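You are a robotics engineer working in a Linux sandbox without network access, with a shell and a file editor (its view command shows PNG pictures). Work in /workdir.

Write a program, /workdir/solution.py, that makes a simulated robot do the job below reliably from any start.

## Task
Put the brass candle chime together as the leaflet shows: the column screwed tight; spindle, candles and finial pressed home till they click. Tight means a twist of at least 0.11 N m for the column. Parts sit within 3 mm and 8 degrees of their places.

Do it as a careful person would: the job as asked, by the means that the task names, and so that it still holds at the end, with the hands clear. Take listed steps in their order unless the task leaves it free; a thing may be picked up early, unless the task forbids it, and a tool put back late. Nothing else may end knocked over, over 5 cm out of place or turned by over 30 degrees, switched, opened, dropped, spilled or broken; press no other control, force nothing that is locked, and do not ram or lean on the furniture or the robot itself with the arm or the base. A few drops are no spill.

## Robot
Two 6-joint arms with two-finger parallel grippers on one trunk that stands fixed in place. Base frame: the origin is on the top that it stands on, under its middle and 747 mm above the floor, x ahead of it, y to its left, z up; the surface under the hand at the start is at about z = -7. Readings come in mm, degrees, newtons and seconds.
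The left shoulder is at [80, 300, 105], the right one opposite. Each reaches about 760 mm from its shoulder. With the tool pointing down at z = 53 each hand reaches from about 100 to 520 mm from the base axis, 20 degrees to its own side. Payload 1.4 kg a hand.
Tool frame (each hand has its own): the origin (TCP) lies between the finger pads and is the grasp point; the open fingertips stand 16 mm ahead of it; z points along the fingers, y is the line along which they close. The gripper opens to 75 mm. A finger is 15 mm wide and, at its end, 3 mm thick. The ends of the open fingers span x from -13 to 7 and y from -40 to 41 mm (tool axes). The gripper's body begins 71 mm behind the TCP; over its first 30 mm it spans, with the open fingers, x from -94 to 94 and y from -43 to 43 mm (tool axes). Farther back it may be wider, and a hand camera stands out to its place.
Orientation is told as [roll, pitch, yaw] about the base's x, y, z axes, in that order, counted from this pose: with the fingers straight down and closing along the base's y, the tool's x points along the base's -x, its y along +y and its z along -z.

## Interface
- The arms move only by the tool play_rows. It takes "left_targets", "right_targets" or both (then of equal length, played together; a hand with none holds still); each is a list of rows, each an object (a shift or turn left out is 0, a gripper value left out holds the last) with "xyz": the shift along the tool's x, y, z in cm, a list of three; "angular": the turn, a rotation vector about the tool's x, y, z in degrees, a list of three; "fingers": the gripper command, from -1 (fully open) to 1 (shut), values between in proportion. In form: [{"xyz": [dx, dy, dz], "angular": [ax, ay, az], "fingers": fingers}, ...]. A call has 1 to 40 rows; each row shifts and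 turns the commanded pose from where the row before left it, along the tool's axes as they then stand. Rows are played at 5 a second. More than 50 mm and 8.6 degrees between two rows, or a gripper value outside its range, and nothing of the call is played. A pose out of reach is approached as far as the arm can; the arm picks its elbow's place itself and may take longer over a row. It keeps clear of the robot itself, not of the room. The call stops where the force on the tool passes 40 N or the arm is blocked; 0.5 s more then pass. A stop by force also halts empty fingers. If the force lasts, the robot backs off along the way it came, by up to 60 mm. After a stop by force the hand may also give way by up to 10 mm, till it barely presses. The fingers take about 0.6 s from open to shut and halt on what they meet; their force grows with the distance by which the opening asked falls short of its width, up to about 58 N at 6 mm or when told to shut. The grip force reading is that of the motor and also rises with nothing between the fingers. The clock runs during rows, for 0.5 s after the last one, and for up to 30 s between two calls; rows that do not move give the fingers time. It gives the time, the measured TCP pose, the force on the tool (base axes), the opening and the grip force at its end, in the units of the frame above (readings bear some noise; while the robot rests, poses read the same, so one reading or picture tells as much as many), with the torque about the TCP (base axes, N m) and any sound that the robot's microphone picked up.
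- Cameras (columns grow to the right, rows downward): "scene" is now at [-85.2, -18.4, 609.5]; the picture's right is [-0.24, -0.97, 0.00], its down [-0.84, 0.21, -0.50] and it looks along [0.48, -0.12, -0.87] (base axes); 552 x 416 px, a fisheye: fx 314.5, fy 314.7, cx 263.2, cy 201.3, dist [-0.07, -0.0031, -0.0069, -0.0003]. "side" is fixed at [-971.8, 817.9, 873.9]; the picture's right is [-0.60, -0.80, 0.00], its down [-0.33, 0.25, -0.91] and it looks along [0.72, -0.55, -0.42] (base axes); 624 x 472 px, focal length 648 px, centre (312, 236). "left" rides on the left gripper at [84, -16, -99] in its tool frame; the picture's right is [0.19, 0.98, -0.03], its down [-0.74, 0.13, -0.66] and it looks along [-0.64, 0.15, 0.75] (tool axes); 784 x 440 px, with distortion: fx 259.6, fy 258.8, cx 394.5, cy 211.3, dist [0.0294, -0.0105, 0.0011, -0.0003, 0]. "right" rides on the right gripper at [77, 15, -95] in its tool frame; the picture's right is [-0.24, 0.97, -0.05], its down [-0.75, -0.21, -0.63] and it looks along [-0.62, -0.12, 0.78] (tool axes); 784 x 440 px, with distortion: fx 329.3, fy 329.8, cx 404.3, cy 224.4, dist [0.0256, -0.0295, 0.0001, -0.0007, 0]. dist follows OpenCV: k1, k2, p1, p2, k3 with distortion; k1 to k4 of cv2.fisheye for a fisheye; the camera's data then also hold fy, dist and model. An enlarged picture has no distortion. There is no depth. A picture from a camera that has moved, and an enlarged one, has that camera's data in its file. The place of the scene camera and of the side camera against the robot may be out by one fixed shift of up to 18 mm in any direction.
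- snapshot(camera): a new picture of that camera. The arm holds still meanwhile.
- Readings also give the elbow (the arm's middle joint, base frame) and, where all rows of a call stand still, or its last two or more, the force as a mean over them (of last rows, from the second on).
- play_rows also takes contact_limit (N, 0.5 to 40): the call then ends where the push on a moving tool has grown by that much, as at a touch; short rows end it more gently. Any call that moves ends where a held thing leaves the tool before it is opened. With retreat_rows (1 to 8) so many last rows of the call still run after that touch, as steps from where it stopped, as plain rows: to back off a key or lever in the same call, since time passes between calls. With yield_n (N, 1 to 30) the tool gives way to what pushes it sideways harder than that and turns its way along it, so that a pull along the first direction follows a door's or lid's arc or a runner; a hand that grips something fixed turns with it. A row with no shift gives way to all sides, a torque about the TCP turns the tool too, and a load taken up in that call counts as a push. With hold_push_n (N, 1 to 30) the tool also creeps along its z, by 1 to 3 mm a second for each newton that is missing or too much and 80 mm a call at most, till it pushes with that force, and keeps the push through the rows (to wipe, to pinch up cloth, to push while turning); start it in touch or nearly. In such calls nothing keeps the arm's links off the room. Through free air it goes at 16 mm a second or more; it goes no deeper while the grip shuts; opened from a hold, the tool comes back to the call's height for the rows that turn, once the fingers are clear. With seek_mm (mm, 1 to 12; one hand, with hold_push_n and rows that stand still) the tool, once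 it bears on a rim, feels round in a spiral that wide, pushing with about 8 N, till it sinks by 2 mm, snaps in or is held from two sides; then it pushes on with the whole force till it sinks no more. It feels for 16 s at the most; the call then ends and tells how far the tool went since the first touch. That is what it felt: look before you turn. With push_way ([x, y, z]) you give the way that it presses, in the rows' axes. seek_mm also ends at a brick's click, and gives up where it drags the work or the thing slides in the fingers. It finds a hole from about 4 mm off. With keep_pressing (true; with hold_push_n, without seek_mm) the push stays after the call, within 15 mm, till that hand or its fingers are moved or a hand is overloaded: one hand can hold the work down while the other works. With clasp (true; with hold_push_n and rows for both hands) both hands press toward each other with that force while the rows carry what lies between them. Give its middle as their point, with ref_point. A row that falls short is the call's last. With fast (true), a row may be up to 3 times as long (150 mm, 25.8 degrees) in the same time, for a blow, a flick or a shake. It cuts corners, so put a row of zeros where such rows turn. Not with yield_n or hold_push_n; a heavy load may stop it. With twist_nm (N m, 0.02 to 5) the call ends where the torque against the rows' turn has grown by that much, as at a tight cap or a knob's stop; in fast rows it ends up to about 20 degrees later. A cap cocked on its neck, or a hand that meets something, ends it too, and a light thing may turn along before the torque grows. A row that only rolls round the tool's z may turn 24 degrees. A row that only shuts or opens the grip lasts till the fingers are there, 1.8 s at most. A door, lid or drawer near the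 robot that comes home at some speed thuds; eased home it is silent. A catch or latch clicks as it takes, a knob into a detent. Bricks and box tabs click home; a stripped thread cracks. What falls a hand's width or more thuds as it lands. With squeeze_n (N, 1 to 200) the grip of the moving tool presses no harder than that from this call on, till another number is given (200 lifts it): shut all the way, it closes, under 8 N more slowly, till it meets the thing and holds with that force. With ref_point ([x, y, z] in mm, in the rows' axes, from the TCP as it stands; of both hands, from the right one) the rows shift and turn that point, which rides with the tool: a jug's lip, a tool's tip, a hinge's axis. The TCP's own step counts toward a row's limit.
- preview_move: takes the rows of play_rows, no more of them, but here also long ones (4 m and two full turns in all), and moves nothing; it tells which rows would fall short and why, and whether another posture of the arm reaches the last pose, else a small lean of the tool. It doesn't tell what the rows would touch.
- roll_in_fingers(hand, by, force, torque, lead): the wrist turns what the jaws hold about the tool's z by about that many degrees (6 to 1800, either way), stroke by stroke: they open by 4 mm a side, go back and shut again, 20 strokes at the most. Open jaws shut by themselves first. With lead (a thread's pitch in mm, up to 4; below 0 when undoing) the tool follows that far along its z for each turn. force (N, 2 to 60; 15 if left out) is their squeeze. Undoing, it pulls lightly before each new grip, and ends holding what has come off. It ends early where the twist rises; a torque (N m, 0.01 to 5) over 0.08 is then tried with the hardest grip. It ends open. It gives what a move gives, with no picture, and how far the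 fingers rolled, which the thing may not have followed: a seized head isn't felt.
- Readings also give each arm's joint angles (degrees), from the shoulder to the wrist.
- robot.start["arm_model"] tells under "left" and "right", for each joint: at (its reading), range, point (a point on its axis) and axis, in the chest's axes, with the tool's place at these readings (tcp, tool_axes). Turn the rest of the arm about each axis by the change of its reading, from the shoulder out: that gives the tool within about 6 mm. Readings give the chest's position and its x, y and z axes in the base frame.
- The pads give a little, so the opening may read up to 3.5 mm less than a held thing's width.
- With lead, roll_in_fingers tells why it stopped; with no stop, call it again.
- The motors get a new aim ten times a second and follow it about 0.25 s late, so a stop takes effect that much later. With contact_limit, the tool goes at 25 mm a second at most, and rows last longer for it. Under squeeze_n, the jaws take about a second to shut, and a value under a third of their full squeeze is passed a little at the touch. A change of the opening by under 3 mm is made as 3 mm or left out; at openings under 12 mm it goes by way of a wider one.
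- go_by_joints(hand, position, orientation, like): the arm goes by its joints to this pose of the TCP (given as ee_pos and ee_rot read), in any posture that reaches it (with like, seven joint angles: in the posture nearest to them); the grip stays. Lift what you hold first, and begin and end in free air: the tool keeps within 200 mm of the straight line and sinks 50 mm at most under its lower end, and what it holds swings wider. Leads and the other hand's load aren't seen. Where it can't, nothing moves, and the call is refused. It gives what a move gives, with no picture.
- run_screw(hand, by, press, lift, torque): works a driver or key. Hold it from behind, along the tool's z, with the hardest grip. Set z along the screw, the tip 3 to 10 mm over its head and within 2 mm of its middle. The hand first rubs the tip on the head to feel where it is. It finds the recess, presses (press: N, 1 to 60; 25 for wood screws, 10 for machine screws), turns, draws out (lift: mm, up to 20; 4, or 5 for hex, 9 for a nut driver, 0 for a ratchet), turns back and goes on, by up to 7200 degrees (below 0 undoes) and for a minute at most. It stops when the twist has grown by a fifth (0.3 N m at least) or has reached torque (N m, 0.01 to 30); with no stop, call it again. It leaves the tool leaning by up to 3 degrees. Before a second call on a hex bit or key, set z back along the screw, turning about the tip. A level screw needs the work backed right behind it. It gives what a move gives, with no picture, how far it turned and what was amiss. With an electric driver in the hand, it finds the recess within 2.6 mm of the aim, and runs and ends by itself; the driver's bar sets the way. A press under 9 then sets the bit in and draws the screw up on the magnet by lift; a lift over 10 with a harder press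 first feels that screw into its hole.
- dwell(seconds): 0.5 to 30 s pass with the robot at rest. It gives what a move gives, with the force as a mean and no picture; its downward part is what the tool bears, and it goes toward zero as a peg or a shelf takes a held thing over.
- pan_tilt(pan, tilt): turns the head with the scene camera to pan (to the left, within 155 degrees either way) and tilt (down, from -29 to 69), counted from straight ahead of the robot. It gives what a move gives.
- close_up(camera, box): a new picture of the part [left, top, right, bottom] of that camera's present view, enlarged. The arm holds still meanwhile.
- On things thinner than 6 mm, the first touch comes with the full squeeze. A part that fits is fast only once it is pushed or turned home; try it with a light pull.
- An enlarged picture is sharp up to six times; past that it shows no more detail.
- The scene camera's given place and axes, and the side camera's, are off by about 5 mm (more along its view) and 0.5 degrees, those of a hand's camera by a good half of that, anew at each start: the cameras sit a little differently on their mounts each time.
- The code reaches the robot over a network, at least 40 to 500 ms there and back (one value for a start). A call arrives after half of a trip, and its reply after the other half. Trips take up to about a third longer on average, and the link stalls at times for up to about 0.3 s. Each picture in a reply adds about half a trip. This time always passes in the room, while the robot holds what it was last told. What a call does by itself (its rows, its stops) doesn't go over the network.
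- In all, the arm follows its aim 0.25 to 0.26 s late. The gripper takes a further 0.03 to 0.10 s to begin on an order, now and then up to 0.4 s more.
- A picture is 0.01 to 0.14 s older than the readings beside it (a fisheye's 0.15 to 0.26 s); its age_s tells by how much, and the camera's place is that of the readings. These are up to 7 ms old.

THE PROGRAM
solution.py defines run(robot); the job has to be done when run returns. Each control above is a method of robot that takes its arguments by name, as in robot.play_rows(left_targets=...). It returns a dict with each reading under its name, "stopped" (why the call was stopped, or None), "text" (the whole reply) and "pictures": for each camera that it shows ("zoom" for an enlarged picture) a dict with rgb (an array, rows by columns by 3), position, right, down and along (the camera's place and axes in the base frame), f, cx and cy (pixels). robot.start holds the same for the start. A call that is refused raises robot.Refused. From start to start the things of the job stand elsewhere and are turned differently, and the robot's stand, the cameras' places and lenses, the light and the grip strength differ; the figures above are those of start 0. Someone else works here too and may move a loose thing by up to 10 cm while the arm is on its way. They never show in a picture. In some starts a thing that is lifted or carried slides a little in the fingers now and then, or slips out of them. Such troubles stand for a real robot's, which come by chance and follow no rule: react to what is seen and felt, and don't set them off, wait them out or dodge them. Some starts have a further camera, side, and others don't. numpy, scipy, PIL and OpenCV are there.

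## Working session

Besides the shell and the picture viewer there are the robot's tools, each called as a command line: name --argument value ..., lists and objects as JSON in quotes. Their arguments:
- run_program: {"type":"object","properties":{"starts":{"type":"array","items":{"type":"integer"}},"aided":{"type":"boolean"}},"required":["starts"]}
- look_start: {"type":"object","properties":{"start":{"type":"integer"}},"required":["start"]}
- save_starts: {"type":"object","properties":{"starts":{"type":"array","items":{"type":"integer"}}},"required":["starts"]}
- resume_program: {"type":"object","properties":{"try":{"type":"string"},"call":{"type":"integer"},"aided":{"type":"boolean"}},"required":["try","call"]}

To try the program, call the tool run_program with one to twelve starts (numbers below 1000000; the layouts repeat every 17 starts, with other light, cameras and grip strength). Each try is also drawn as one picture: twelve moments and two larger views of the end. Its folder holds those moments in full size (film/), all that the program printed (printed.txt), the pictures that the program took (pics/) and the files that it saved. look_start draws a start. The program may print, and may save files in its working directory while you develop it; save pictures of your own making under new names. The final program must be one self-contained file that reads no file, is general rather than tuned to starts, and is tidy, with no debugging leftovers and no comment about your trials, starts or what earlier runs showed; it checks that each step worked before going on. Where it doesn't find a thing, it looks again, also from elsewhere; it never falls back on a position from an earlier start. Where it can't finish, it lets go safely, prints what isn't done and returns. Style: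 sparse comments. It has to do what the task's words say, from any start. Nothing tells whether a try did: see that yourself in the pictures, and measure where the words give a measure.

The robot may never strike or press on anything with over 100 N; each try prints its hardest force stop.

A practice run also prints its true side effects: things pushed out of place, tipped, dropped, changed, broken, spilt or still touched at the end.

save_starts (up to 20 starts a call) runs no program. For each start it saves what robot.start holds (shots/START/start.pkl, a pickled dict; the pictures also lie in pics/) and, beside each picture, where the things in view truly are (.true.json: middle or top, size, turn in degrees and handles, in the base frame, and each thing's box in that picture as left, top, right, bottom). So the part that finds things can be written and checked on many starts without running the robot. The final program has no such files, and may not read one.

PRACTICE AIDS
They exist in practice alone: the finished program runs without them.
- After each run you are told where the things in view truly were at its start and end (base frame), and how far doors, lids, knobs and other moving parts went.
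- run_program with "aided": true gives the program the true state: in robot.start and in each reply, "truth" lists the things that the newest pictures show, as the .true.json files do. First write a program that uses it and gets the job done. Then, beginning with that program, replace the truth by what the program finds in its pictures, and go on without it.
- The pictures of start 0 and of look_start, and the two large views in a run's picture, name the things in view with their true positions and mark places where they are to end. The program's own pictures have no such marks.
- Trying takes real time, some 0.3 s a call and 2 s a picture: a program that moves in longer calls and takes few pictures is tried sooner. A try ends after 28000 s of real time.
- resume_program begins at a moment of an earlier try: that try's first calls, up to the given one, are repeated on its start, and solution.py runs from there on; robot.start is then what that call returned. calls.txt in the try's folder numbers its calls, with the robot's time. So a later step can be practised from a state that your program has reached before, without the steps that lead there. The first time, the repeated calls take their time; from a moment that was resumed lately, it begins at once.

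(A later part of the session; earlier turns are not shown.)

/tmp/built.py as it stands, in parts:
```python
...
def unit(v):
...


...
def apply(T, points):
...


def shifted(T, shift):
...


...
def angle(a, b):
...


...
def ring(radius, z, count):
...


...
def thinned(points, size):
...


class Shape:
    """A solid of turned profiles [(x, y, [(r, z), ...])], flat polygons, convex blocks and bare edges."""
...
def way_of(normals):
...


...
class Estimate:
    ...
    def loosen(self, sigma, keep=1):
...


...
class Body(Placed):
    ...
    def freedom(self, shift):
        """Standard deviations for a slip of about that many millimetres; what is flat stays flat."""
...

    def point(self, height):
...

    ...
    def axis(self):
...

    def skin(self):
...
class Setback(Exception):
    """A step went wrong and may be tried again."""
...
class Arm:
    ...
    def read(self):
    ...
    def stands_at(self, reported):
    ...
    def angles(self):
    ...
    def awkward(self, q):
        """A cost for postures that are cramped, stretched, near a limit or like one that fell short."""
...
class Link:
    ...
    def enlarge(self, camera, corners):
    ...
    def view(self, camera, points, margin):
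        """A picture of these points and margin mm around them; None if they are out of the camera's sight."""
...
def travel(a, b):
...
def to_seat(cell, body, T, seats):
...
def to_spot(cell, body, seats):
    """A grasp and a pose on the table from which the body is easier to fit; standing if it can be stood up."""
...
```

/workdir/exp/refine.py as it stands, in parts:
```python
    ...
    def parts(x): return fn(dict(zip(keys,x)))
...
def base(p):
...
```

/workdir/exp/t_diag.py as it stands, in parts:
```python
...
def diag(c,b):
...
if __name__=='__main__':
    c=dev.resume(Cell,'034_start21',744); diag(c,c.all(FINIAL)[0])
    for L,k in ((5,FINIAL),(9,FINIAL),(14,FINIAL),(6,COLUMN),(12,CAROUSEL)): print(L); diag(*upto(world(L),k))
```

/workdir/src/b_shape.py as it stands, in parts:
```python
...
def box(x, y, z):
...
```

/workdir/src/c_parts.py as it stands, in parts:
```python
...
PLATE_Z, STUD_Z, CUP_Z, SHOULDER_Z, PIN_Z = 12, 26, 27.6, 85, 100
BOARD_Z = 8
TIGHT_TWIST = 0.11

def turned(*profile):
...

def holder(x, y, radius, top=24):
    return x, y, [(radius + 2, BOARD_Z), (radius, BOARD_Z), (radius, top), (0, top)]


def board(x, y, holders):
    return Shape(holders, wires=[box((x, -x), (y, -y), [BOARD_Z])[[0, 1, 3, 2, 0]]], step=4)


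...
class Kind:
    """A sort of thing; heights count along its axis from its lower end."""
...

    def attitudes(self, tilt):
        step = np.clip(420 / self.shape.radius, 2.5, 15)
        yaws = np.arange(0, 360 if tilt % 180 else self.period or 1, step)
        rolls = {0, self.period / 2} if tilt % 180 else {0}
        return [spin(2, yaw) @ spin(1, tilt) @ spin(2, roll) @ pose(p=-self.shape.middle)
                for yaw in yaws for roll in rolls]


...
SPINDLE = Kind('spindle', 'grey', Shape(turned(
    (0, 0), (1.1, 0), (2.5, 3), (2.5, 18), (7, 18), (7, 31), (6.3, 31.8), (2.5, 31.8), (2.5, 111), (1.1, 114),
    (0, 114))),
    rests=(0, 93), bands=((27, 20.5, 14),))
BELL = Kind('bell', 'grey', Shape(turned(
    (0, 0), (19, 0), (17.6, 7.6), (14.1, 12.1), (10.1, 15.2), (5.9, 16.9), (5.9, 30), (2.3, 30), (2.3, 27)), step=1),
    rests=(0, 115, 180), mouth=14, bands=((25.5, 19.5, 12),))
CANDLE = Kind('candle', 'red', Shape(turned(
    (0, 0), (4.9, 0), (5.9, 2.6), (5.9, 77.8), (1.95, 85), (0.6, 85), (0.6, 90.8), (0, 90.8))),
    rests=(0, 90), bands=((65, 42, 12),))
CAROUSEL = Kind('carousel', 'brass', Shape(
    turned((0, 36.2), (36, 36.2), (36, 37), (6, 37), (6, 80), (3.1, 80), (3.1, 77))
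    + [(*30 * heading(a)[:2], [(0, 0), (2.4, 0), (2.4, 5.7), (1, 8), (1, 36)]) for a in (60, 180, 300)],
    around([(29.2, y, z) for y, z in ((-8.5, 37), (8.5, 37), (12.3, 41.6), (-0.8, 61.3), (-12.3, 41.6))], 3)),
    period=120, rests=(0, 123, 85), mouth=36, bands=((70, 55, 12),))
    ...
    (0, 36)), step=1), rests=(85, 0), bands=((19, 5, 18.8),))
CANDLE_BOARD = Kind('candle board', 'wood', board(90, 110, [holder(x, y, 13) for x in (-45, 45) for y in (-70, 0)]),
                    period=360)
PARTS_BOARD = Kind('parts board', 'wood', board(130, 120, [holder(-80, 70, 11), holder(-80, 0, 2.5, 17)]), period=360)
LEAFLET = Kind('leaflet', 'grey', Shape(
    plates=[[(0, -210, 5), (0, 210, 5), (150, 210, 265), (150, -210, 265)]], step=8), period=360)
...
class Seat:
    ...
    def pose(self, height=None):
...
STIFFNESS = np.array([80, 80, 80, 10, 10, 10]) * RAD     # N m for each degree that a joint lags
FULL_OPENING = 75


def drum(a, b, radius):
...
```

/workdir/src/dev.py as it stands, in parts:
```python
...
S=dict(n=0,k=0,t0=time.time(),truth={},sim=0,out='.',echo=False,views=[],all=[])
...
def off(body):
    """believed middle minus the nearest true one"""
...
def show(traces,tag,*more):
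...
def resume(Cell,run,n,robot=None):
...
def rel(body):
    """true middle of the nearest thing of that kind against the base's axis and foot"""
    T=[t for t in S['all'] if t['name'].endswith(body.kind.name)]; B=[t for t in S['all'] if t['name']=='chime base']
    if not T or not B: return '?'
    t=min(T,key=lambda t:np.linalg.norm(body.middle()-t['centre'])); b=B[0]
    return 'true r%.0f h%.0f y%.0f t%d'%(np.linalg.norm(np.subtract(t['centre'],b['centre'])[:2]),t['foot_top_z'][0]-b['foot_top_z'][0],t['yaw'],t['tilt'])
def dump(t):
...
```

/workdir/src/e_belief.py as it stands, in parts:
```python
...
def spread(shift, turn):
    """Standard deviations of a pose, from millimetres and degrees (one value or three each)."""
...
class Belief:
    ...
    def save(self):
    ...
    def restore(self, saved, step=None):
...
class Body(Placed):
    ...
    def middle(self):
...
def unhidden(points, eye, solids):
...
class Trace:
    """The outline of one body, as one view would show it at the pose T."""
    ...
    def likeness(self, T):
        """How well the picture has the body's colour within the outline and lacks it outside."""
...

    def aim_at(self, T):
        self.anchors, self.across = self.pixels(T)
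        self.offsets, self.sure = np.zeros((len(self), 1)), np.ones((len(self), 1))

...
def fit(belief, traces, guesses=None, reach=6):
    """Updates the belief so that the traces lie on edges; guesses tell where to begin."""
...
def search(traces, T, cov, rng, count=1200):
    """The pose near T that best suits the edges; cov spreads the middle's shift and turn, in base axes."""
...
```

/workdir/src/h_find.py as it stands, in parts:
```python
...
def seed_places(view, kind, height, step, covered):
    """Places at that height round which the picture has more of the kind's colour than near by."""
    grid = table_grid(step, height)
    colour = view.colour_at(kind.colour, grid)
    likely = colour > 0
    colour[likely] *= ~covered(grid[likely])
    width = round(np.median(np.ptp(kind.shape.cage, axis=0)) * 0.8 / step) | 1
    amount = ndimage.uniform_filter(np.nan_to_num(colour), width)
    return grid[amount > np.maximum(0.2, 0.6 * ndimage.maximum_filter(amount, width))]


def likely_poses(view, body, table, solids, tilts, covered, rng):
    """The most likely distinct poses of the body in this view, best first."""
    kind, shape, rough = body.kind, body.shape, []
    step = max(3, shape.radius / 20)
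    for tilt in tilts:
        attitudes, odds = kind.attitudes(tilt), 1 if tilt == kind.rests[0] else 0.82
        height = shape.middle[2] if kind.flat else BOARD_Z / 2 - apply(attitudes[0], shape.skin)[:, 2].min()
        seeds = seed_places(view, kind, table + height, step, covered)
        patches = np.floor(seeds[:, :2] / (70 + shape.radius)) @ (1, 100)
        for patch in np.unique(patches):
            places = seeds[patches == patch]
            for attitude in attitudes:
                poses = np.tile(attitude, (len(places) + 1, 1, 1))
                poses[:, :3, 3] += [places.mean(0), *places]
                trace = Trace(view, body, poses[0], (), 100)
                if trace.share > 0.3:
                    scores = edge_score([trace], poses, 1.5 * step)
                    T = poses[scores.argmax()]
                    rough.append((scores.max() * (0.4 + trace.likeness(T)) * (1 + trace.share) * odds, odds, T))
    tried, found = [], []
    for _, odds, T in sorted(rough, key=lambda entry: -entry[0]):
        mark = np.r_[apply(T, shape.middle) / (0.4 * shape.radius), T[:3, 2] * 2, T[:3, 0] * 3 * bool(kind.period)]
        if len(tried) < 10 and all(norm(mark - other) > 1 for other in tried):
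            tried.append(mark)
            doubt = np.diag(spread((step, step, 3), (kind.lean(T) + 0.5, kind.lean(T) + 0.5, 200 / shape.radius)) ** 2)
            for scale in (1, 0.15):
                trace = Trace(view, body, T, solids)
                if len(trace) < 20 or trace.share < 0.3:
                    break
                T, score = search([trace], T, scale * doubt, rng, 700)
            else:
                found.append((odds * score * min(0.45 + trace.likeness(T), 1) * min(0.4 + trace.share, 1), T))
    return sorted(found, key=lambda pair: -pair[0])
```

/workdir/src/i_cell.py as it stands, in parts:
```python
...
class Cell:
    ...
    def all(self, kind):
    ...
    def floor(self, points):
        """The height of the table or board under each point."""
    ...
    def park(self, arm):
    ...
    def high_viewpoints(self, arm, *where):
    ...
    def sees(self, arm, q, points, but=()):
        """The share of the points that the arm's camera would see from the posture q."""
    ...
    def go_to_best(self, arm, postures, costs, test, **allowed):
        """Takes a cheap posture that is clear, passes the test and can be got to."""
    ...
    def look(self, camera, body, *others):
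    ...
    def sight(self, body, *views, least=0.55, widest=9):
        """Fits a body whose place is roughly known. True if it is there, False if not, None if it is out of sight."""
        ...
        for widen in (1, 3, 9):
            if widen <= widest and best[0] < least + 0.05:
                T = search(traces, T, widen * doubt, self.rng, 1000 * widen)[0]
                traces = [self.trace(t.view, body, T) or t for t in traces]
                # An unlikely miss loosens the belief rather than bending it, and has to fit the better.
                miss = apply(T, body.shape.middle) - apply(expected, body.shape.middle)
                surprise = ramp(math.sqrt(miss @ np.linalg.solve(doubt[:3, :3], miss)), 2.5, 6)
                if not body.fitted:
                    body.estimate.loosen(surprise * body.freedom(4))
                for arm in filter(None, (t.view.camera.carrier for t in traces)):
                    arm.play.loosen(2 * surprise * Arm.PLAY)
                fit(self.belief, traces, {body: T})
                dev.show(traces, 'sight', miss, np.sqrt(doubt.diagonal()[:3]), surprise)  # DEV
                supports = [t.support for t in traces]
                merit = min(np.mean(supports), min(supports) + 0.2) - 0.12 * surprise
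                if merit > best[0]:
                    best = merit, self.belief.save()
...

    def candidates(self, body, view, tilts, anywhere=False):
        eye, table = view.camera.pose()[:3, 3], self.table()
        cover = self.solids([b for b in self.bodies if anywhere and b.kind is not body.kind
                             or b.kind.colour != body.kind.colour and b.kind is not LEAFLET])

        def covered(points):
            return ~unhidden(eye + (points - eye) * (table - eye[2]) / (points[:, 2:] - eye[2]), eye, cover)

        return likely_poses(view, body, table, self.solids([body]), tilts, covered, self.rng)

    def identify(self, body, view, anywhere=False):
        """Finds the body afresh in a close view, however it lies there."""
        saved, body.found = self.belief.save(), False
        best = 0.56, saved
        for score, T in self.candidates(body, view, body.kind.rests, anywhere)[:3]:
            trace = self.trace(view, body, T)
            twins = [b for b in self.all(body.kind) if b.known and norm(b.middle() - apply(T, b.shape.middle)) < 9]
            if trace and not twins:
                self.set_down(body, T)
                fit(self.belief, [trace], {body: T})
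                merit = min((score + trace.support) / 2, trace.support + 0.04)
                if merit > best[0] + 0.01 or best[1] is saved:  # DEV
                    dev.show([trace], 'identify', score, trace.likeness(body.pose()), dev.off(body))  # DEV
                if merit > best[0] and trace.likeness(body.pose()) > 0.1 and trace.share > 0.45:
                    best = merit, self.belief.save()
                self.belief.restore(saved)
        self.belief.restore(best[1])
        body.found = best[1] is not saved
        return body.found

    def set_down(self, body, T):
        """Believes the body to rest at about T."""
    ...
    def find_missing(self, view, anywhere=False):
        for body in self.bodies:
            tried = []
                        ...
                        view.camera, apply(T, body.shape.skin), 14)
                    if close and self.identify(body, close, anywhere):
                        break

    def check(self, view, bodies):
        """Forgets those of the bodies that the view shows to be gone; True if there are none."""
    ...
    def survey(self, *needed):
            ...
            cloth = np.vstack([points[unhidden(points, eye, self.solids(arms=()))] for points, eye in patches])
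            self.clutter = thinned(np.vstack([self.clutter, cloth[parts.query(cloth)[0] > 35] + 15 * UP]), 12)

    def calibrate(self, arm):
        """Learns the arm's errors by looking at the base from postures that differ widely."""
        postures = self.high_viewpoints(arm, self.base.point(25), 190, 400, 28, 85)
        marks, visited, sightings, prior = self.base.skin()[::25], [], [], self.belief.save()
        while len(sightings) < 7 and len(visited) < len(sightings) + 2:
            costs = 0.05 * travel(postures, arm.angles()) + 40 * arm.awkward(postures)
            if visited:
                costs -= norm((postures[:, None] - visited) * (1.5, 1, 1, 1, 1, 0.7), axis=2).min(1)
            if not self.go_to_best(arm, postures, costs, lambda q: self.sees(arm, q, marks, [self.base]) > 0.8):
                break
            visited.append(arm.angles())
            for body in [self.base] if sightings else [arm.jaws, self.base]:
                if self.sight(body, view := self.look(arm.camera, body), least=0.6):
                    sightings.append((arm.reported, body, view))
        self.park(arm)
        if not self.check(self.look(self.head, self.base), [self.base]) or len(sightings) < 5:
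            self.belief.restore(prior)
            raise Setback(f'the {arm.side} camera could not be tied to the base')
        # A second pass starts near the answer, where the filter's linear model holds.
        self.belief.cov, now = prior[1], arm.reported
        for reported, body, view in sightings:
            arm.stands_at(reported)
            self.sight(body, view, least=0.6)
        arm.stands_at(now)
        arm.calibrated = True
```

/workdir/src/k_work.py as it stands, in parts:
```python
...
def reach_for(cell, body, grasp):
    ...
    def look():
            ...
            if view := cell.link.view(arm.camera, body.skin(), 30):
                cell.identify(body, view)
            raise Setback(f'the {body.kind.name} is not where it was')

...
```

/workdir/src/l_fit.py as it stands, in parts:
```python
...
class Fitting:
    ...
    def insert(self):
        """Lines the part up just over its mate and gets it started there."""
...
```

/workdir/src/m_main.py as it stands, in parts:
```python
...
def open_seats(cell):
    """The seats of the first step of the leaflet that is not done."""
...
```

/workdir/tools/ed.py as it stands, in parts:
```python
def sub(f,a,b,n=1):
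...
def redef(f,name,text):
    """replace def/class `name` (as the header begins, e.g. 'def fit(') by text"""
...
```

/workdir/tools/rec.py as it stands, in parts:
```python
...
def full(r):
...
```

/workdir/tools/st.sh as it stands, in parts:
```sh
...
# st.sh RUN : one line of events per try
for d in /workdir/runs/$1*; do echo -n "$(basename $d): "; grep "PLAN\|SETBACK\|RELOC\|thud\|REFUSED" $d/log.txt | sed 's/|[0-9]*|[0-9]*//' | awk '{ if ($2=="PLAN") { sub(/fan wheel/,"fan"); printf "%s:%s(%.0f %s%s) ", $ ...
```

```bash
cd /workdir && python3 tools/world.py 036; for s in 10 11; do grep "spin" runs/035_start$s/log.txt | sed 's/  */ /g' | cut -c1-130; echo; done; grep "caro\|sweep" runs/035_start12/log.txt | sed 's/  */ /g' | cut -c1-130; echo; grep -v "WORLD\|candidate\|identify" runs/035_start2/log.txt | sed 's/  */ /g' | cut -c1-130
```

```text
036_start15 sweeps 0 setb 0 
19|134|25 candidate spindle 0.58 [ 362.09 -230.95 56.61]
20|136|25 identify #17 s/spin:0.27(196,0.92) 0.51 0.60 off [ 77.3 27. -41.6] tilt 88/0
20|136|25 identify #18 s/spin:0.29(209,0.98) 0.43 0.60 off [ 76.9 -16. -42.7] tilt 86/0
20|136|25 identify #19 s/spin:0.32(199,1.00) 0.38 0.60 off [ 76.3 -17.7 -42.2] tilt 84/0
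20|136|25 candidate spindle 0.54 [639.22 289.24 63.14]
21|139|26 identify #20 s/spin:0.45(197,1.00) 0.46 0.23 off [318.9 535.8 -0.9] tilt 0/0
21|139|26 identify #21 s/spin:0.68(214,1.00) 0.45 0.35 off [400.1 501.7 -50.5] tilt 89/0
60|259|29 sight #67 s/spin:0.27(215,1.00) [-4.4 -2.4 1.7] [5.1 2. 3.7] 0.00
61|260|29 sight #68 s/spin:0.71(214,1.00) [-3.9 -3.3 2.9] [5.1 2. 3.7] 0.00
65|272|31 WORLD spindle True off [402.8 492.1 -55.9] tilt 89/0 [0.02 1. 0.01]

19|102|19 candidate spindle 0.61 [ 559.78 -749.69 59.76]
20|104|19 identify #15 s/spin:0.54(198,1.00) 0.49 0.42 off [ 155. -532.3 -1.1] tilt 0/0
20|104|19 identify #16 s/spin:0.70(198,1.00) 0.46 0.24 off [ 190.9 -573.2 -1.6] tilt 0/0
60|224|22 sight #61 s/spin:0.29(196,1.00) [ 3.1 -2.3 0.5] [4.6 5.5 3.9] 0.00
61|225|22 sight #62 s/spin:0.07(198,1.00) [ 1.7 0.5 -1.2] [4.6 5.5 3.9] 0.00
61|225|22 sight #63 s/spin:0.20(196,1.00) [ 3.7 -1.8 -6.8] [4.6 5.5 3.9] 0.48
61|225|22 sight #64 s/spin:0.40(198,1.00) [-5.6 9.2 -3.1] [4.6 5.5 3.9] 1.00
61|227|25 candidate spindle 0.60 [ 557.29 -752.7 52.65]
62|230|25 identify #65 s/spin:0.52(197,1.00) 0.49 0.40 off [ 143.9 -525.2 -6.8] tilt 0/0
62|230|25 identify #66 s/spin:0.71(198,1.00) 0.45 0.22 off [ 197.2 -586. -7.7] tilt 0/0
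62|230|25 WORLD spindle True off [ 197.2 -586. -7.7] tilt 0/0 [-0. -0. 1.]

54|169|18 sweep carousel [ 150. -460. 8.14]
56|174|19 candidate carousel 0.57 [ 126.73 -455.37 21.05]
57|177|20 identify #60 r/carol:0.59(260,1.00) 0.34 0.95 off [ 3.6 -3.8 5. ] tilt 124/123
57|177|20 identify #61 r/carol:0.22(260,1.00) 0.24 0.76 off [ 7.1 -7.9 13.9] tilt 7/123
57|177|20 identify #62 r/carol:0.33(260,1.00) 0.22 0.88 off [-0.5 -0.4 5.9] tilt 13/123
57|177|20 sweep carousel [ 360. -400. 8.14]
59|181|20 sweep carousel [ 90. -220. 8.14]
62|194|21 candidate carousel 0.37 [354.83 -88.08 32.82]
63|197|22 identify #72 r/carol:0.28(244,0.72) 0.21 0.73 off [223.4 365.1 17.1] tilt 11/123
63|197|22 identify #73 r/carol:0.33(129,0.42) 0.20 0.93 off [242.4 371.4 9.3] tilt 137/123
63|197|22 identify #74 r/carol:0.19(257,0.73) 0.18 0.76 off [219.8 362.3 16.3] tilt 10/123
63|197|22 sweep carousel [ 420. -190. 8.14]
65|205|25 candidate carousel 0.54 [ 545.12 -199.46 36.66]
66|209|26 identify #82 r/carol:0.40(114,0.44) 0.34 0.77 off [425.1 251.9 13.7] tilt 20/123
66|209|26 identify #83 r/carol:0.41(119,0.46) 0.33 0.91 off [421.6 252.4 16.6] tilt 12/123
66|209|26 identify #84 r/carol:0.39(159,0.61) 0.29 0.94 off [426.1 255.8 11.8] tilt 135/123
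66|209|26 sweep carousel [ 480. -430. 8.14]
68|213|27 candidate carousel 0.49 [ 548.72 -201.5 38.23]
69|216|28 identify #89 r/carol:0.45(151,0.58) 0.37 0.72 off [423.9 252.3 18.9] tilt 13/123
69|216|28 identify #90 r/carol:0.49(117,0.45) 0.35 0.78 off [425.3 251.4 18.4] tilt 14/123
69|216|28 identify #91 r/carol:0.51(138,0.53) 0.34 0.79 off [423.9 253. 19.6] tilt 13/123
69|216|28 sweep carousel [ 90. -220. 8.14]
72|227|29 WORLD carousel False off [-125. 452. -20.] tilt 0/123 [0. 0. 1.]

22|129|24 sight #17 l/jaws:0.89(124,1.00) [-4. -2.5 -2.1] [3.2 3.2 3.3] 0.00
23|131|24 sight #18 l/base:0.78(256,0.98) [-0.4 5.9 -4.8] [13.8 10.1 14.2] 0.00
25|138|25 sight #19 l/base:0.10(239,0.92) [-3.1 -6.1 -2.1] [5.7 4.4 4.3] 0.00
25|138|25 sight #20 l/base:0.16(230,0.88) [23.2 6. 16.1] [5.7 4.4 4.3] 0.96
25|138|25 sight #21 l/base:0.21(252,0.89) [-22.6 30.1 -15.7] [5.7 4.4 4.3] 1.00
28|150|25 sight #22 l/base:0.07(259,1.00) [-4.8 -7.8 -1.5] [6.1 5.1 4.7] 0.00
28|150|25 sight #23 l/base:0.13(260,0.96) [-33.8 9.2 -25.6] [6.1 5.1 4.7] 1.00
28|150|25 sight #24 l/base:0.86(260,0.92) [-44.2 19.8 -5. ] [6.1 5.1 4.7] 1.00
31|163|25 sight #25 l/base:0.84(211,0.81) [-13.7 -0.2 2. ] [3.8 3.5 3.4] 0.56
33|170|25 sight #26 l/base:0.82(232,0.89) [-3.7 5.6 -2.7] [2.9 3.5 2.9] 0.00
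35|176|25 sight #27 l/base:0.88(238,0.89) [ 2.4 2.9 -0.2] [2.2 2.8 2.6] 0.00
37|181|25 sight #28 l/base:0.76(205,0.79) [ 0. 1.9 -0. ] [2.5 2.1 2.3] 0.00
40|192|25 sight #29 s/base:0.85(260,1.00) [-8.2 -1.8 -1.1] [2. 1.5 0.8] 0.52
40|192|26 sight #30 l/jaws:0.90(124,1.00) [-0.1 0. 0.2] [3.2 3.2 3.3] 0.00
40|192|26 sight #31 l/base:0.34(259,1.00) [ 37.5 -14.1 0.5] [12.8 10.8 13.6] 0.14
40|192|26 sight #32 l/base:0.51(259,1.00) [ 39.1 -20.7 -3.9] [12.8 10.8 13.6] 0.25
40|192|26 sight #33 l/base:0.78(257,0.99) [ 42.1 -21.6 -4.5] [12.8 10.8 13.6] 0.32
40|192|26 sight #34 l/base:0.09(258,0.99) [-0. -5.4 1.9] [6.7 5.2 4.6] 0.00
40|192|26 sight #35 l/base:0.18(260,0.96) [-23.2 16.3 -31.9] [6.7 5.2 4.6] 1.00
40|192|26 sight #36 l/base:0.84(260,0.91) [-35.7 23.2 -3.1] [6.7 5.2 4.6] 1.00
40|192|26 sight #37 l/base:0.78(208,0.80) [-13.1 -4.1 0.3] [3.9 3.6 3.6] 0.32
40|192|26 sight #38 l/base:0.83(231,0.89) [-4.6 6.9 -3.3] [2.7 3.4 2.9] 0.08
40|193|26 sight #39 l/base:0.87(238,0.89) [ 3.1 3.5 -0.2] [2.2 2.8 2.6] 0.00
40|193|26 sight #40 l/base:0.75(201,0.77) [ 1.2 2. -0.1] [2.5 2.1 2.3] 0.00
42|198|26 sight #41 r/jaws:0.93(124,1.00) [-1.6 -0.9 -5.9] [3.2 3.3 3.2] 0.00
43|200|26 sight #42 r/base:0.81(260,1.00) [1. 0.5 8.2] [ 9.7 6.2 14.3] 0.00
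46|212|26 sight #43 r/base:0.86(257,0.99) [ 4.7 -0.2 3.3] [8.1 7.7 4.5] 0.00
49|223|26 sight #44 r/base:0.76(234,0.90) [ 2.1 -0.8 -0.1] [2.5 3. 2.8] 0.00
51|229|27 sight #45 r/base:0.84(251,0.97) [ 1.1 -0.9 -0.7] [3.2 2.1 2.5] 0.00
53|233|27 sight #46 r/base:0.82(260,1.00) [-0.2 0.9 -0. ] [3.2 2.8 2.5] 0.00
55|238|27 sight #47 r/base:0.86(260,0.98) [-0.2 0.2 0.7] [2.5 2.7 2.2] 0.00
58|246|27 sight #48 s/base:0.09(260,1.00) [-2.7 -1.1 0.4] [2.4 2. 0.8] 0.00
59|246|27 sight #49 s/base:0.06(260,1.00) [-1.1 -0.2 0.4] [2.4 2. 0.8] 0.00
59|246|27 sight #50 s/base:0.11(260,1.00) [ -2.6 -11. -1.2] [2.4 2. 0.8] 0.90
59|246|27 sight #51 s/base:0.81(260,0.97) [ 22.5 -22.5 1. ] [2.4 2. 0.8] 1.00
59|246|27 sight #52 r/jaws:0.93(124,1.00) [-0. 0. -0.] [3.2 3.3 3.2] 0.00
59|246|27 sight #53 r/base:0.84(260,1.00) [-15. 15.7 6.6] [ 9.2 6.1 13.4] 0.22
59|247|27 sight #54 r/base:0.83(258,0.99) [-29.7 24. -1.8] [9.1 8. 4.8] 0.30
59|247|27 sight #55 r/base:0.78(232,0.89) [-0.6 1.3 -1. ] [2.6 3.3 2.9] 0.00
59|247|27 sight #56 r/base:0.84(251,0.97) [-1.5 1. -0.4] [3.3 2.4 2.6] 0.00
59|247|27 sight #57 r/base:0.81(260,1.00) [-2.1 1.3 0.1] [3.3 2.9 2.5] 0.00
59|247|27 sight #58 r/base:0.87(260,0.98) [-0.9 0.4 0.4] [2.6 2.7 2.2] 0.00
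63|250|28 sight #70 s/fini:0.54(186,1.00) [-0.2 0.1 -0.1] [1.8 1.1 2.4] 0.00
64|251|28 CHECKPOINT next column
```

```bash
cd /workdir && python3 tools/mont.py v/m.png 2 1 runs/035_start12/dbg/0060.jpg runs/035_start10/dbg/0017.jpg
```

```text
(no output)
```

View /workdir/v/m.png

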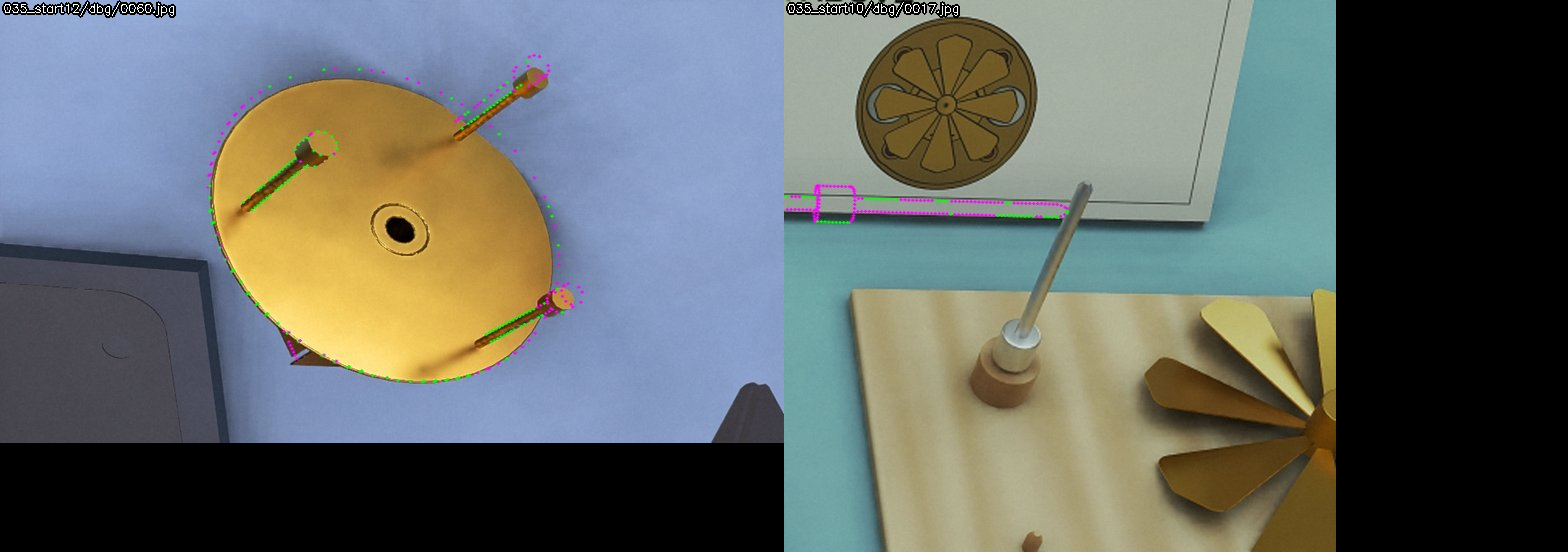

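```bash
cd /workdir && cat tools/rec.py; ls runs/035_start10/pics | head -8; cat exp/t_find.py | head -30
```

```text
"""load a recorded run"""
import pickle,glob,cv2,json,os,sys
def load(run,pics=True):
    f=open(run+'/replies.pkl','rb');L=[]
    while True:
        try: L.append(pickle.load(f))
        except Exception: break
    if not pics: return L
    files=sorted(glob.glob(run+'/pics/*.png'),key=lambda s:(int(os.path.basename(s).split('_')[0]),s))
    for n,name,k,r in L:
        for c,p in r.get('pictures',{}).items():
            m=[x for x in files if x.endswith('_'+c+'.png')]
            if m: p['file']=m[0]; files.remove(m[0])
    return L
def full(r):
    r=dict(r)
    if 'pictures' in r: r['pictures']={c:dict(p,rgb=cv2.imread(p['file'])[...,::-1] if 'file' in p else __import__('numpy').zeros(p['rgb'],'uint8')) for c,p in r['pictures'].items()}
    return r
class End(BaseException): pass
class Replay:
    class Refused(Exception): pass
    def __init__(s,run,pics=True): s.L=load(run,pics); s.start=full(s.L[0][3]); s.i=0
    def __getattr__(s,name):
        if name.startswith('_'): raise AttributeError(name)
        def f(**k):
            s.i+=1
            if 'dev' in sys.modules: sys.modules['dev'].S['n']=s.i
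            if s.i>=len(s.L) or s.L[s.i][1]!=name: raise End(f'diverged at {s.i}: {name}')
            r=s.L[s.i][3]
            if 'refused' in r: raise s.Refused(r['refused'])
            return full(r)
        return f
000_left.json
000_left.png
000_right.json
000_right.png
000_scene.json
000_scene.png
000_side.json
000_side.png
import sys; sys.path[:0]=['/workdir/src','/workdir/tools']
from i_cell import *; import rec,pickle,glob,time
from mont import mont
dev.S['out']='/tmp'
def setup(run):
    R=rec.Replay(run); c=Cell(R); c.rise(); v=c.panorama()
    truth=R.L[R.i+1][3]['truth']; truth=truth+[t for t in R.start['truth'] if not any(u['name']==t['name'] and norm(np.subtract(u['centre'],t['centre']))<5 for u in truth)]
    return c,v,truth
if __name__=='__main__':
  ims=[]
  for n in sys.argv[1:]:
    c,v,truth=setup(glob.glob(f'runs/*_start{n}')[-1]); table=-7; line_=[]; off=0
    for b in c.bodies:
        t0=time.process_time(); eye=v.camera.pose()[:3,3]
        cover=c.solids([o for o in c.bodies if o.kind.colour!=b.kind.colour and o.kind is not LEAFLET])+[(FIXED,np.eye(4))]
        covered=lambda p:~unhidden(eye+(p-eye)*((table-1-eye[2])/(p[:,2:]-eye[2])),eye,cover)
        F=likely_poses(v,b,table,c.solids(c.boards),b.kind.rests[:1],covered,c.rng)
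        tt=[np.array(t['centre']) for t in truth if t['name'].endswith(b.kind.name)]
        def good(T):
            m=apply(T,b.shape.middle)-off
            return any(norm(np.cross(unit(m+off-eye),t-m))<(35 if b.kind.flat else 8) for t in tt)
        line_.append('%s %s|%s %.1fs'%(b.kind.name[:3],max(['%.2f'%s for s,T in F if good(T)],default='----'),max(['%.2f'%s for s,T in F if not good(T)],default='-'),time.process_time()-t0))
        G=[T for s,T in F if good(T)]
        if G:
            b.put(G[0],spread(20,(b.kind.lean,b.kind.lean,5))); tr=[Trace(v,b,G[0],c.solids(c.boards))]; fit(c.belief,tr); b.found=True
            if b is c.base: table=c.table(); off=b.middle()-tt[0]
    print(n,'; '.join(line_))
    ims+=[dev.draw([Trace(v,b,b.pose(),[]) for b in c.bodies if b.known])[0][200:,150:]]
  mont(ims[:3],'v/a.png',1,.7)
```

```bash
cd /workdir && python3 - <<'E'
import sys; sys.path.insert(0,'tools')
from ed import *
sub('c_parts.py',"turned((0, 36.2), (36, 36.2),","turned((3.1, 39), (3.1, 36.2), (36, 36.2),")
sub('h_find.py','''def likely_poses(view, body, table, solids, tilts, covered, rng):
    """The most likely distinct poses of the body in this view, best first."""
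    kind, shape, rough = body.kind, body.shape, []
''','''def polished(view, body, T, solids, rng):
    """The pose near T that suits the view best, and how well."""
    shape, lean = body.shape, body.kind.lean(T) + 0.5
    step, ray = max(3, shape.radius / 20), unit(apply(T, shape.middle) - view.camera.pose()[:3, 3])
    doubt = np.diag(spread((step, step, 3), (lean, lean, 200 / shape.radius)) ** 2)
    doubt[:3, :3] += 25 * np.outer(ray, ray) * (not body.kind.flat)
    for scale in (1, 0.3, 0.1):
        trace = Trace(view, body, T, solids)
        if len(trace) < 20 or trace.share < 0.3:
            return 0, T
        T, score = search([trace], T, scale * doubt, rng, 600)
    return score * min(0.45 + trace.likeness(T), 1) * min(0.4 + trace.share, 1) * body.kind.odds(T), T


def likely_poses(view, body, table, tilts, covered):
    """Rough, distinct poses of the body that may suit this view."""
    kind, shape, rough = body.kind, body.shape, []
''')
s=open('src/h_find.py').read()
s=s[:s.index('    tried, found = [], []')]+'''    tried, found = [], []
    for _, T in sorted(rough, key=lambda entry: -entry[0]):
        mark = np.r_[apply(T, shape.middle) / (0.4 * shape.radius), T[:3, 2] * 2, T[:3, 0] * 3 * bool(kind.period)]
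        if len(tried) < 10 and all(norm(mark - other) > 1 for other in tried):
            tried.append(mark)
            found.append(T)
    return found
'''
s=s.replace("attitudes, odds = kind.attitudes(tilt), 1 if tilt == kind.rests[0] else 0.82","attitudes = kind.attitudes(tilt)")
s=s.replace("(1 + trace.share) * odds, odds, T))","(1 + trace.share) * kind.odds(T), T))")
s=s.replace('''    likely = colour > 0
''','''    colour[norm(abs(grid[..., :2]) - SHOULDER, axis=-1) > REACH + 150 * kind.flat] = 0
    likely = colour > 0
''')
open('src/h_find.py','w').write(s)
sub('c_parts.py',"FULL_OPENING = 75\n","FULL_OPENING = 75\nSHOULDER, REACH = (80, 300), 590\n")
sub('c_parts.py','''    def attitudes(self, tilt):''','''    def rest_near(self, T):
        return min(self.rests, key=lambda rest: abs(rest - angle(T[:3, 2], UP)))

    def odds(self, T):
        return 1 if self.rest_near(T) == self.rests[0] else 0.85

    def attitudes(self, tilt):''')
redef('i_cell.py','def candidates(','''
    def candidates(self, body, view, tilts, anywhere=False, hints=()):
        """Scored poses of the body in this view, best first."""
        eye, table, solids = view.camera.pose()[:3, 3], self.table(), self.solids([body])
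        cover = self.solids([b for b in self.bodies if anywhere and b.kind is not body.kind
                             or b.kind.colour != body.kind.colour and b.kind is not LEAFLET])

        def covered(points):
            return ~unhidden(eye + (points - eye) * (table - eye[2]) / (points[:, 2:] - eye[2]), eye, cover)

        poses = [*hints, *likely_poses(view, body, table, tilts, covered)]
        if body.kind is SPINDLE:
            # It can stand only in its holder on the board.
            poses = [T for T in poses if T[2, 2] < 0.7 or self.floor(T[None, :3, 3])[0] > table]
            poses += [self.boards[0].pose() @ pose(p=(*SPINDLE_HOLDER, BOARD_Z))] * self.boards[0].known
        return sorted((polished(view, body, T, solids, self.rng) for T in poses), key=lambda pair: -pair[0])
''')
sub('c_parts.py',"BOARD_Z = 8\n","BOARD_Z, SPINDLE_HOLDER = 8, (-80, 70)\n")
sub('c_parts.py',"board(130, 120, [holder(-80, 70, 11), holder(-80, 0, 2.5, 17)]), period=360)","board(130, 120, [holder(*SPINDLE_HOLDER, 11), holder(-80, 0, 2.5, 17)]),\n                   period=360)")
redef('i_cell.py','def identify(','''
    def identify(self, body, view, hint, anywhere=False):
        """Finds the body afresh in a close view, however it lies there."""
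        saved, body.found = self.belief.save(), False
        best = 0.55, saved
        for score, T in self.candidates(body, view, body.kind.rests, anywhere, [hint])[:3]:
            trace = self.trace(view, body, T)
            twins = [b for b in self.all(body.kind) if b.known and norm(b.middle() - apply(T, b.shape.middle)) < 9]
            if trace and not twins:
                self.set_down(body, T)
                fit(self.belief, [trace], {body: T})
                merit = min((score + trace.support) / 2, trace.support + 0.04, trace.all_round() + 0.12)
                if merit > best[0] + 0.03 or best[1] is saved and merit > 0.4:  # DEV
                    dev.show([trace], 'identify', score, trace.all_round(), trace.likeness(body.pose()), dev.off(body))  # DEV
                if merit > best[0] and trace.likeness(body.pose()) > 0.1 and trace.share > 0.45:
                    best = merit, self.belief.save()
                self.belief.restore(saved)
        self.belief.restore(best[1])
        body.found = best[1] is not saved
        return body.found
''')
sub('i_cell.py',"self.identify(body, close, anywhere)","self.identify(body, close, T, anywhere)")
sub('k_work.py',"cell.identify(body, view)","cell.identify(body, view, body.pose())")
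sub('e_belief.py','''    def aim_at(self, T):''','''    def all_round(self):
        """The support with each direction of edges counted alike; a mere straight line has little."""
        ways = way_of(self.across)
        return np.average(self.hits, weights=1 / (np.bincount(ways)[ways] + 4))

    def aim_at(self, T):''')
E
cat > exp/t_ident.py <<'E'
import sys; sys.path[:0]=['/workdir/src','/workdir/tools']
from m_main import *; import rec,glob,re
dev.S.update(out='/tmp',echo=True)
def load(run):
    n=min(int(re.findall(r'ck(\d+)',f)[0]) for f in glob.glob(f'/workdir/runs/{run}/ck*.pkl'))
    return dev.resume(Cell,run,n),rec.load('/workdir/runs/'+run)
def view_of(c,L,n):
    class R:
        Refused=KeyError
        def close_up(s,**k): return rec.full(L[n][3])
    c.link.robot=R(); c.link.reading=next(r for _,_,_,r in L[n::-1] if 'left_ee_pos' in r)
    for a in c.arms: a.read()
    cam={'scene':c.head,'left':c.arms[0].camera,'right':c.arms[1].camera}[L[n][2]['camera']]
    return c.link.enlarge(cam,[0]*4)
if __name__=='__main__':
  for run,n,k,p in (('035_start12',57,CAROUSEL,None),('035_start12',69,CAROUSEL,None),('035_start10',20,SPINDLE,None),('035_start10',21,SPINDLE,None),('035_start11',20,SPINDLE,None),('034_start18',19,BELL,None)):
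    c,L=load(run); v=view_of(c,L,n); b=c.all(k)[-1]; print(run,n); print(c.identify(b,v,pose()))
E
python3 exp/t_ident.py | cut -c1-120
```

```text
035_start12 57
72|1|1   identify #1 r/carol:0.85(260,1.00) 0.64 0.83 0.90 off [ 0.3 -2.  -0.1] tilt 123/123
True
035_start12 69
False
035_start10 20
False
035_start10 21
False
035_start11 20
False
034_start18 19
58|2|4   identify #2 s/bell:0.69(201,1.00) 0.65 0.73 0.70 off [ 0.1 -0.7 -2.4] tilt 2/0
True
```

```bash
cd /workdir/exp && python3 - <<'E' | cut -c1-150
from t_ident import *
for s in (0,1,3,5,6,7,9,10,11,12):
    c,L=load('035_start%d'%s); t=[t for t in dev.S['all'] if t['name']=='spindle'][0]
    print(s,apply(inv(c.boards[0].pose()),t['centre']))
c,L=load('035_start10'); v=view_of(c,L,20); b=c.all(SPINDLE)[0]; b.found=False
for s,T in c.candidates(b,v,b.kind.rests): print(round(s,2),T[:3,3],T[:3,2],c.trace(v,b,T) and c.trace(v,b,T).likeness(T))
E
```

```text
0 [-81.1   73.44  66.04]
1 [-80.82  75.87  66.04]
3 [-81.26  75.16  66.44]
5 [-80.65  74.79  65.79]
6 [ 80.75 -74.86  65.09]
7 [ 81.39 -73.72  66.02]
9 [ 80.1  -74.46  65.86]
10 [-80.65  74.08  65.71]
11 [-80.68  76.25  65.39]
12 [ 81.19 -74.47  66.61]
0.66 [ 443.24 -134.      6.82] [ 0.1  -0.98 -0.16] 0.5540034
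0.53 [ 437.97 -323.45    3.88] [ 0.17  0.97 -0.16] 0.58901596
0.51 [ 441.62 -246.15    2.5 ] [ 0.09  0.99 -0.06] 0.5201049
0.51 [ 364.85 -237.35   -7.43] [ 0.01 -0.    1.  ] 0.1735675
0.49 [ 440.94 -169.05    6.4 ] [ 0.09 -0.99 -0.14] 0.6076613
0.49 [ 433.93 -293.6    11.3 ] [ 0.13  0.99 -0.11] 0.59056264
0.48 [ 354.39 -231.68    6.59] [ 0.01 -0.    1.  ] 0.21171878
0.47 [ 359.57 -234.54   -2.35] [ 0.88 -0.47 -0.07] 0.2752222
0.46 [ 443.06 -197.55    2.86] [-0.1  -0.99  0.07] 0.5797116
0.42 [ 445.46 -311.86   -0.7 ] [-0.01  1.    0.05] 0.37950006
0.33 [ 475.61 -302.75   -4.15] [-0.88  0.47  0.06] 0.10741948
```

```bash
cd /workdir && python3 - <<'E'
import sys; sys.path.insert(0,'tools')
from ed import *
sub('c_parts.py',"BOARD_Z, SPINDLE_HOLDER = 8, (-80, 70)\n","BOARD_Z, SPINDLE_HOLDERS = 8, [(-81, 75), (81, -75)]\n")
redef('c_parts.py','def holder(','')
redef('c_parts.py','def board(','''
def board(x, y, pins=()):
    return Shape([(*p, [(4, BOARD_Z), (2.5, BOARD_Z), (2.5, 17), (0, 17)]) for p in pins],
                 wires=[box((x, -x), (y, -y), [BOARD_Z])[[0, 1, 3, 2, 0]]], step=4)
''')
s=open('src/c_parts.py').read()
i,j=s.index("CANDLE_BOARD = "),s.index("LEAFLET = ")
s=s[:i]+"""CANDLE_BOARD = Kind('candle board', 'wood', board(90, 110), period=180)
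PARTS_BOARD = Kind('parts board', 'wood', board(130, 120, [(-80, 0), (80, 0)]), period=180)
HOLDER = np.vstack([ring(13, 16, 16), ring(13, 8, 12), ring(7, 16, 8)])
"""+s[j:]
open('src/c_parts.py','w').write(s)
sub('i_cell.py',"poses += [self.boards[0].pose() @ pose(p=(*SPINDLE_HOLDER, BOARD_Z))] * self.boards[0].known","poses += [self.boards[0].pose() @ pose(p=(*p, BOARD_Z)) for p in SPINDLE_HOLDERS if self.boards[0].known]")
sub('i_cell.py','''        best = 0.55, saved
        for score, T in self.candidates(body, view, body.kind.rests, anywhere, [hint])[:3]:
            trace = self.trace(view, body, T)
''','''        best, rests = (0.55, saved), []
        for score, T in self.candidates(body, view, body.kind.rests, anywhere, [hint]):
            rests.append(body.kind.rest_near(T))
            trace = score > 0.25 and rests.count(rests[-1]) < 3 and self.trace(view, body, T)
''')
sub('i_cell.py','''            self.clutter = thinned(np.vstack([self.clutter, cloth[parts.query(cloth)[0] > 35] + 15 * UP]), 12)
''','''            self.clutter = np.vstack([self.clutter, cloth[parts.query(cloth)[0] > 35] + 15 * UP])
        holders = [b.point(0) + HOLDER for b in self.all(SPINDLE) + self.all(CANDLE)
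                   if b.known and not b.carrier and b.axis()[2] > 0.9]
        self.clutter = thinned(np.vstack([self.clutter, *holders]), 5)
''')
E
python3 exp/t_ident.py | cut -c1-120
```

```text
035_start12 57
72|1|1   identify #1 r/carol:0.85(260,1.00) 0.64 0.83 0.90 off [ 0.3 -2.  -0.1] tilt 123/123
True
035_start12 69
False
035_start10 20
65|1|2   identify #2 s/spin:0.76(194,1.00) 0.48 0.69 0.24 off [ 2.5 -1.  -1.6] tilt 0/0
True
035_start10 21
False
035_start11 20
False
034_start18 19
58|2|3   identify #3 s/bell:0.69(201,1.00) 0.65 0.73 0.70 off [ 0.1 -0.7 -2.4] tilt 2/0
True
```

```bash
cd /workdir && python3 - <<'E'
import sys; sys.path.insert(0,'tools')
from ed import *
sub('i_cell.py',"body.estimate.loosen(surprise * body.freedom(4))","body.estimate.loosen(surprise * body.freedom(max(4, norm(miss))))")
redef('i_cell.py','def calibrate(','''
    def calibrate(self, arm):
        """Learns the arm's errors by looking at the base from postures that differ widely."""
        postures, place = self.high_viewpoints(arm, self.base.point(25), 190, 400, 28, 85), self.base.skin()
        marks, visited, sightings, prior = place[::25], [], [], self.belief.save()
        while len(sightings) < 7 and len(visited) < len(sightings) + 2:
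            costs = 0.05 * travel(postures, arm.angles()) + 40 * arm.awkward(postures)
            if visited:
                costs -= norm((postures[:, None] - visited) * (1.5, 1, 1, 1, 1, 0.7), axis=2).min(1)
            if not self.go_to_best(arm, postures, costs, lambda q: self.sees(arm, q, marks, [self.base]) > 0.8):
                break
            visited.append(arm.angles())
            for body in [self.base] if sightings else [arm.jaws, self.base]:
                if self.sight(body, view := self.look(arm.camera, body), least=0.6, widest=3):
                    sightings.append((arm.reported, body, view))
        self.park(arm)
        learnt, now = self.belief.save(), arm.reported
        self.belief.restore(prior)
        self.check(self.look(self.head, self.base), [self.base])
        if not self.base.known or abs(self.base.skin() - place).max() > 2.5 or len(sightings) < 5:
            raise Setback(f'the {arm.side} camera could not be tied to the base')
        # A second pass starts near the answer, where the filter's linear model holds.
        self.belief.restore((learnt[0], prior[1]))
        for reported, body, view in sightings:
            arm.stands_at(reported)
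            self.sight(body, view, least=0.6, widest=3)
        arm.stands_at(now)
        arm.calibrated = True
''')
E
cat > exp/t_plan.py <<'E'
import sys; sys.path[:0]=['/workdir/src','/workdir/tools']
from m_main import *; import m_main,rec,pickle,glob,time,json,re
dev.S['out']='/tmp'
RUNS={4:'034_start21',8:'034_start25',13:'034_start30',16:'034_start33',15:'036_start15'}
def truth(layout):
    T={}
    for f in sorted(glob.glob(f'/workdir/shots/{layout}/pics/*.true.json')):
        for t in json.load(open(f))['things']: T[(t['name'],tuple(t.get('centre',[0])))]=t
    return list(T.values())
def world(layout):
    """things as surveyed in a run of that layout, moved to their true middles"""
    run=RUNS.get(layout,'035_start%d'%layout)
    c=dev.resume(Cell,run,min(int(re.findall(r'ck(\d+)',f)[0]) for f in glob.glob(f'/workdir/runs/{run}/ck*.pkl')))
    T=truth(layout); T+=[t for t in dev.S['all'] if all(u['name']!=t['name'] for u in T)]; d=0
    for b in c.bodies[::-1]:
        if b.kind is LEAFLET: b.put(shifted(b.pose(),d*(layout in (2,14))),spread(1,1)); continue
        t=min((t for t in T if t['name'].endswith(b.kind.name)),key=lambda t:norm(b.middle()-t['centre'])); T.remove(t); p=np.array(t['centre']); R=b.pose()[:3,:3]
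        if b.kind is CANDLE: p=p+2.9*UP
        if b.kind.colour=='wood': p[2]=t['foot_top_z'][0]+b.shape.middle[2]
        if b.kind is SPINDLE: R=np.eye(3)
        if b.kind is CAROUSEL and layout==12:
            import t_ident; c2,L=t_ident.load(run); b2=c2.all(CAROUSEL)[0]; dev.S['echo']=False; c2.identify(b2,t_ident.view_of(c2,L,57),pose()); R=b2.pose()[:3,:3]
        if b.kind is PARTS_BOARD: d=(p-b.middle())*(1,1,0)
        b.put(pose(R,p)@pose(p=-b.shape.middle),spread(1,1)); b.found=True
    c.clutter=np.vstack([c.clutter]+[b.point(0)+HOLDER for b in c.all(SPINDLE)+c.all(CANDLE)])
    return c
def fix(c,b,seat): b.put(c.base.pose()@seat.pose(),spread(.1,.1),c.base); b.seat=seat; b.secure=True; c.base.riders.append(b)
def solve(c,B,seats):
    t0=time.process_time(); s=B[0].kind.name[:3]+' '
    for _ in range(3):
        (cost,g,k),b=min([(to_seat(c,b,b.pose(),seats),b) for b in B],key=lambda e:e[0][0])
        if g: break
        cost,g,goal=to_spot(c,b,seats)
        if not g: break
        s+='%s%d>%s%s '%(g.arm.side[0],g.slant,'stand' if goal[2,2]>.9 else 'LAY',goal[:2,3].astype(int)); b.put(goal,spread(1,1)); g=None
    s+='%s%d(%.0f)'%(g.arm.side[0],g.slant,cost) if g else 'NONE'; dt=time.process_time()-t0
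    return b,k,s+' %.0fs'%dt*int(dt>8),cost if g else 99
if __name__=='__main__':
  for L in map(int,sys.argv[1:]):
    c=world(L); out=[]
    while seats:=open_seats(c):
        b,k,s,cost=solve(c,[b for b in c.all(seats[0].kind) if not b.fitted],seats)
        if cost>6 or '>' in s: out.append(s)
        fix(c,b,seats[k or 0])
    print(L,'; '.join(out),flush=True)
E
cd exp; python3 t_plan.py 0 2 4 6 8 10 12 14 16 > /tmp/a.txt 2>&1 & python3 t_plan.py 1 3 5 7 9 11 13 15 > /tmp/b.txt 2>&1; wait; sort -n /tmp/a.txt /tmp/b.txt
```

```text
0 fin r36(9)
1 col r-46(9); fin l-46(9)
2 col r-62(7); fin r-54(9)
3 col r82>LAY[ 246 -139] l-46(4); car r0>stand[190   0] r36(1); fin r72(10)
4 col r62(6); fin NONE
5 col r-54(9); car r-12>stand[170  40] r36(1); fin NONE
6 col NONE; fin r72(10)
7 col r-54(13); fin r62(11)
8 fin r-36(8)
9 col r-115>LAY[ 244 -220] r54(6); fin r62(10)
10 col r72(12); fin NONE
11 fin r90(16)
12 col r-90>LAY[ 223 -180] r62(6); car NONE; fin r62(10)
13 col l-54(10); fin r82(12)
14 col r62(6); fin NONE
15 fin r82(14)
16 fin r100(17)
```

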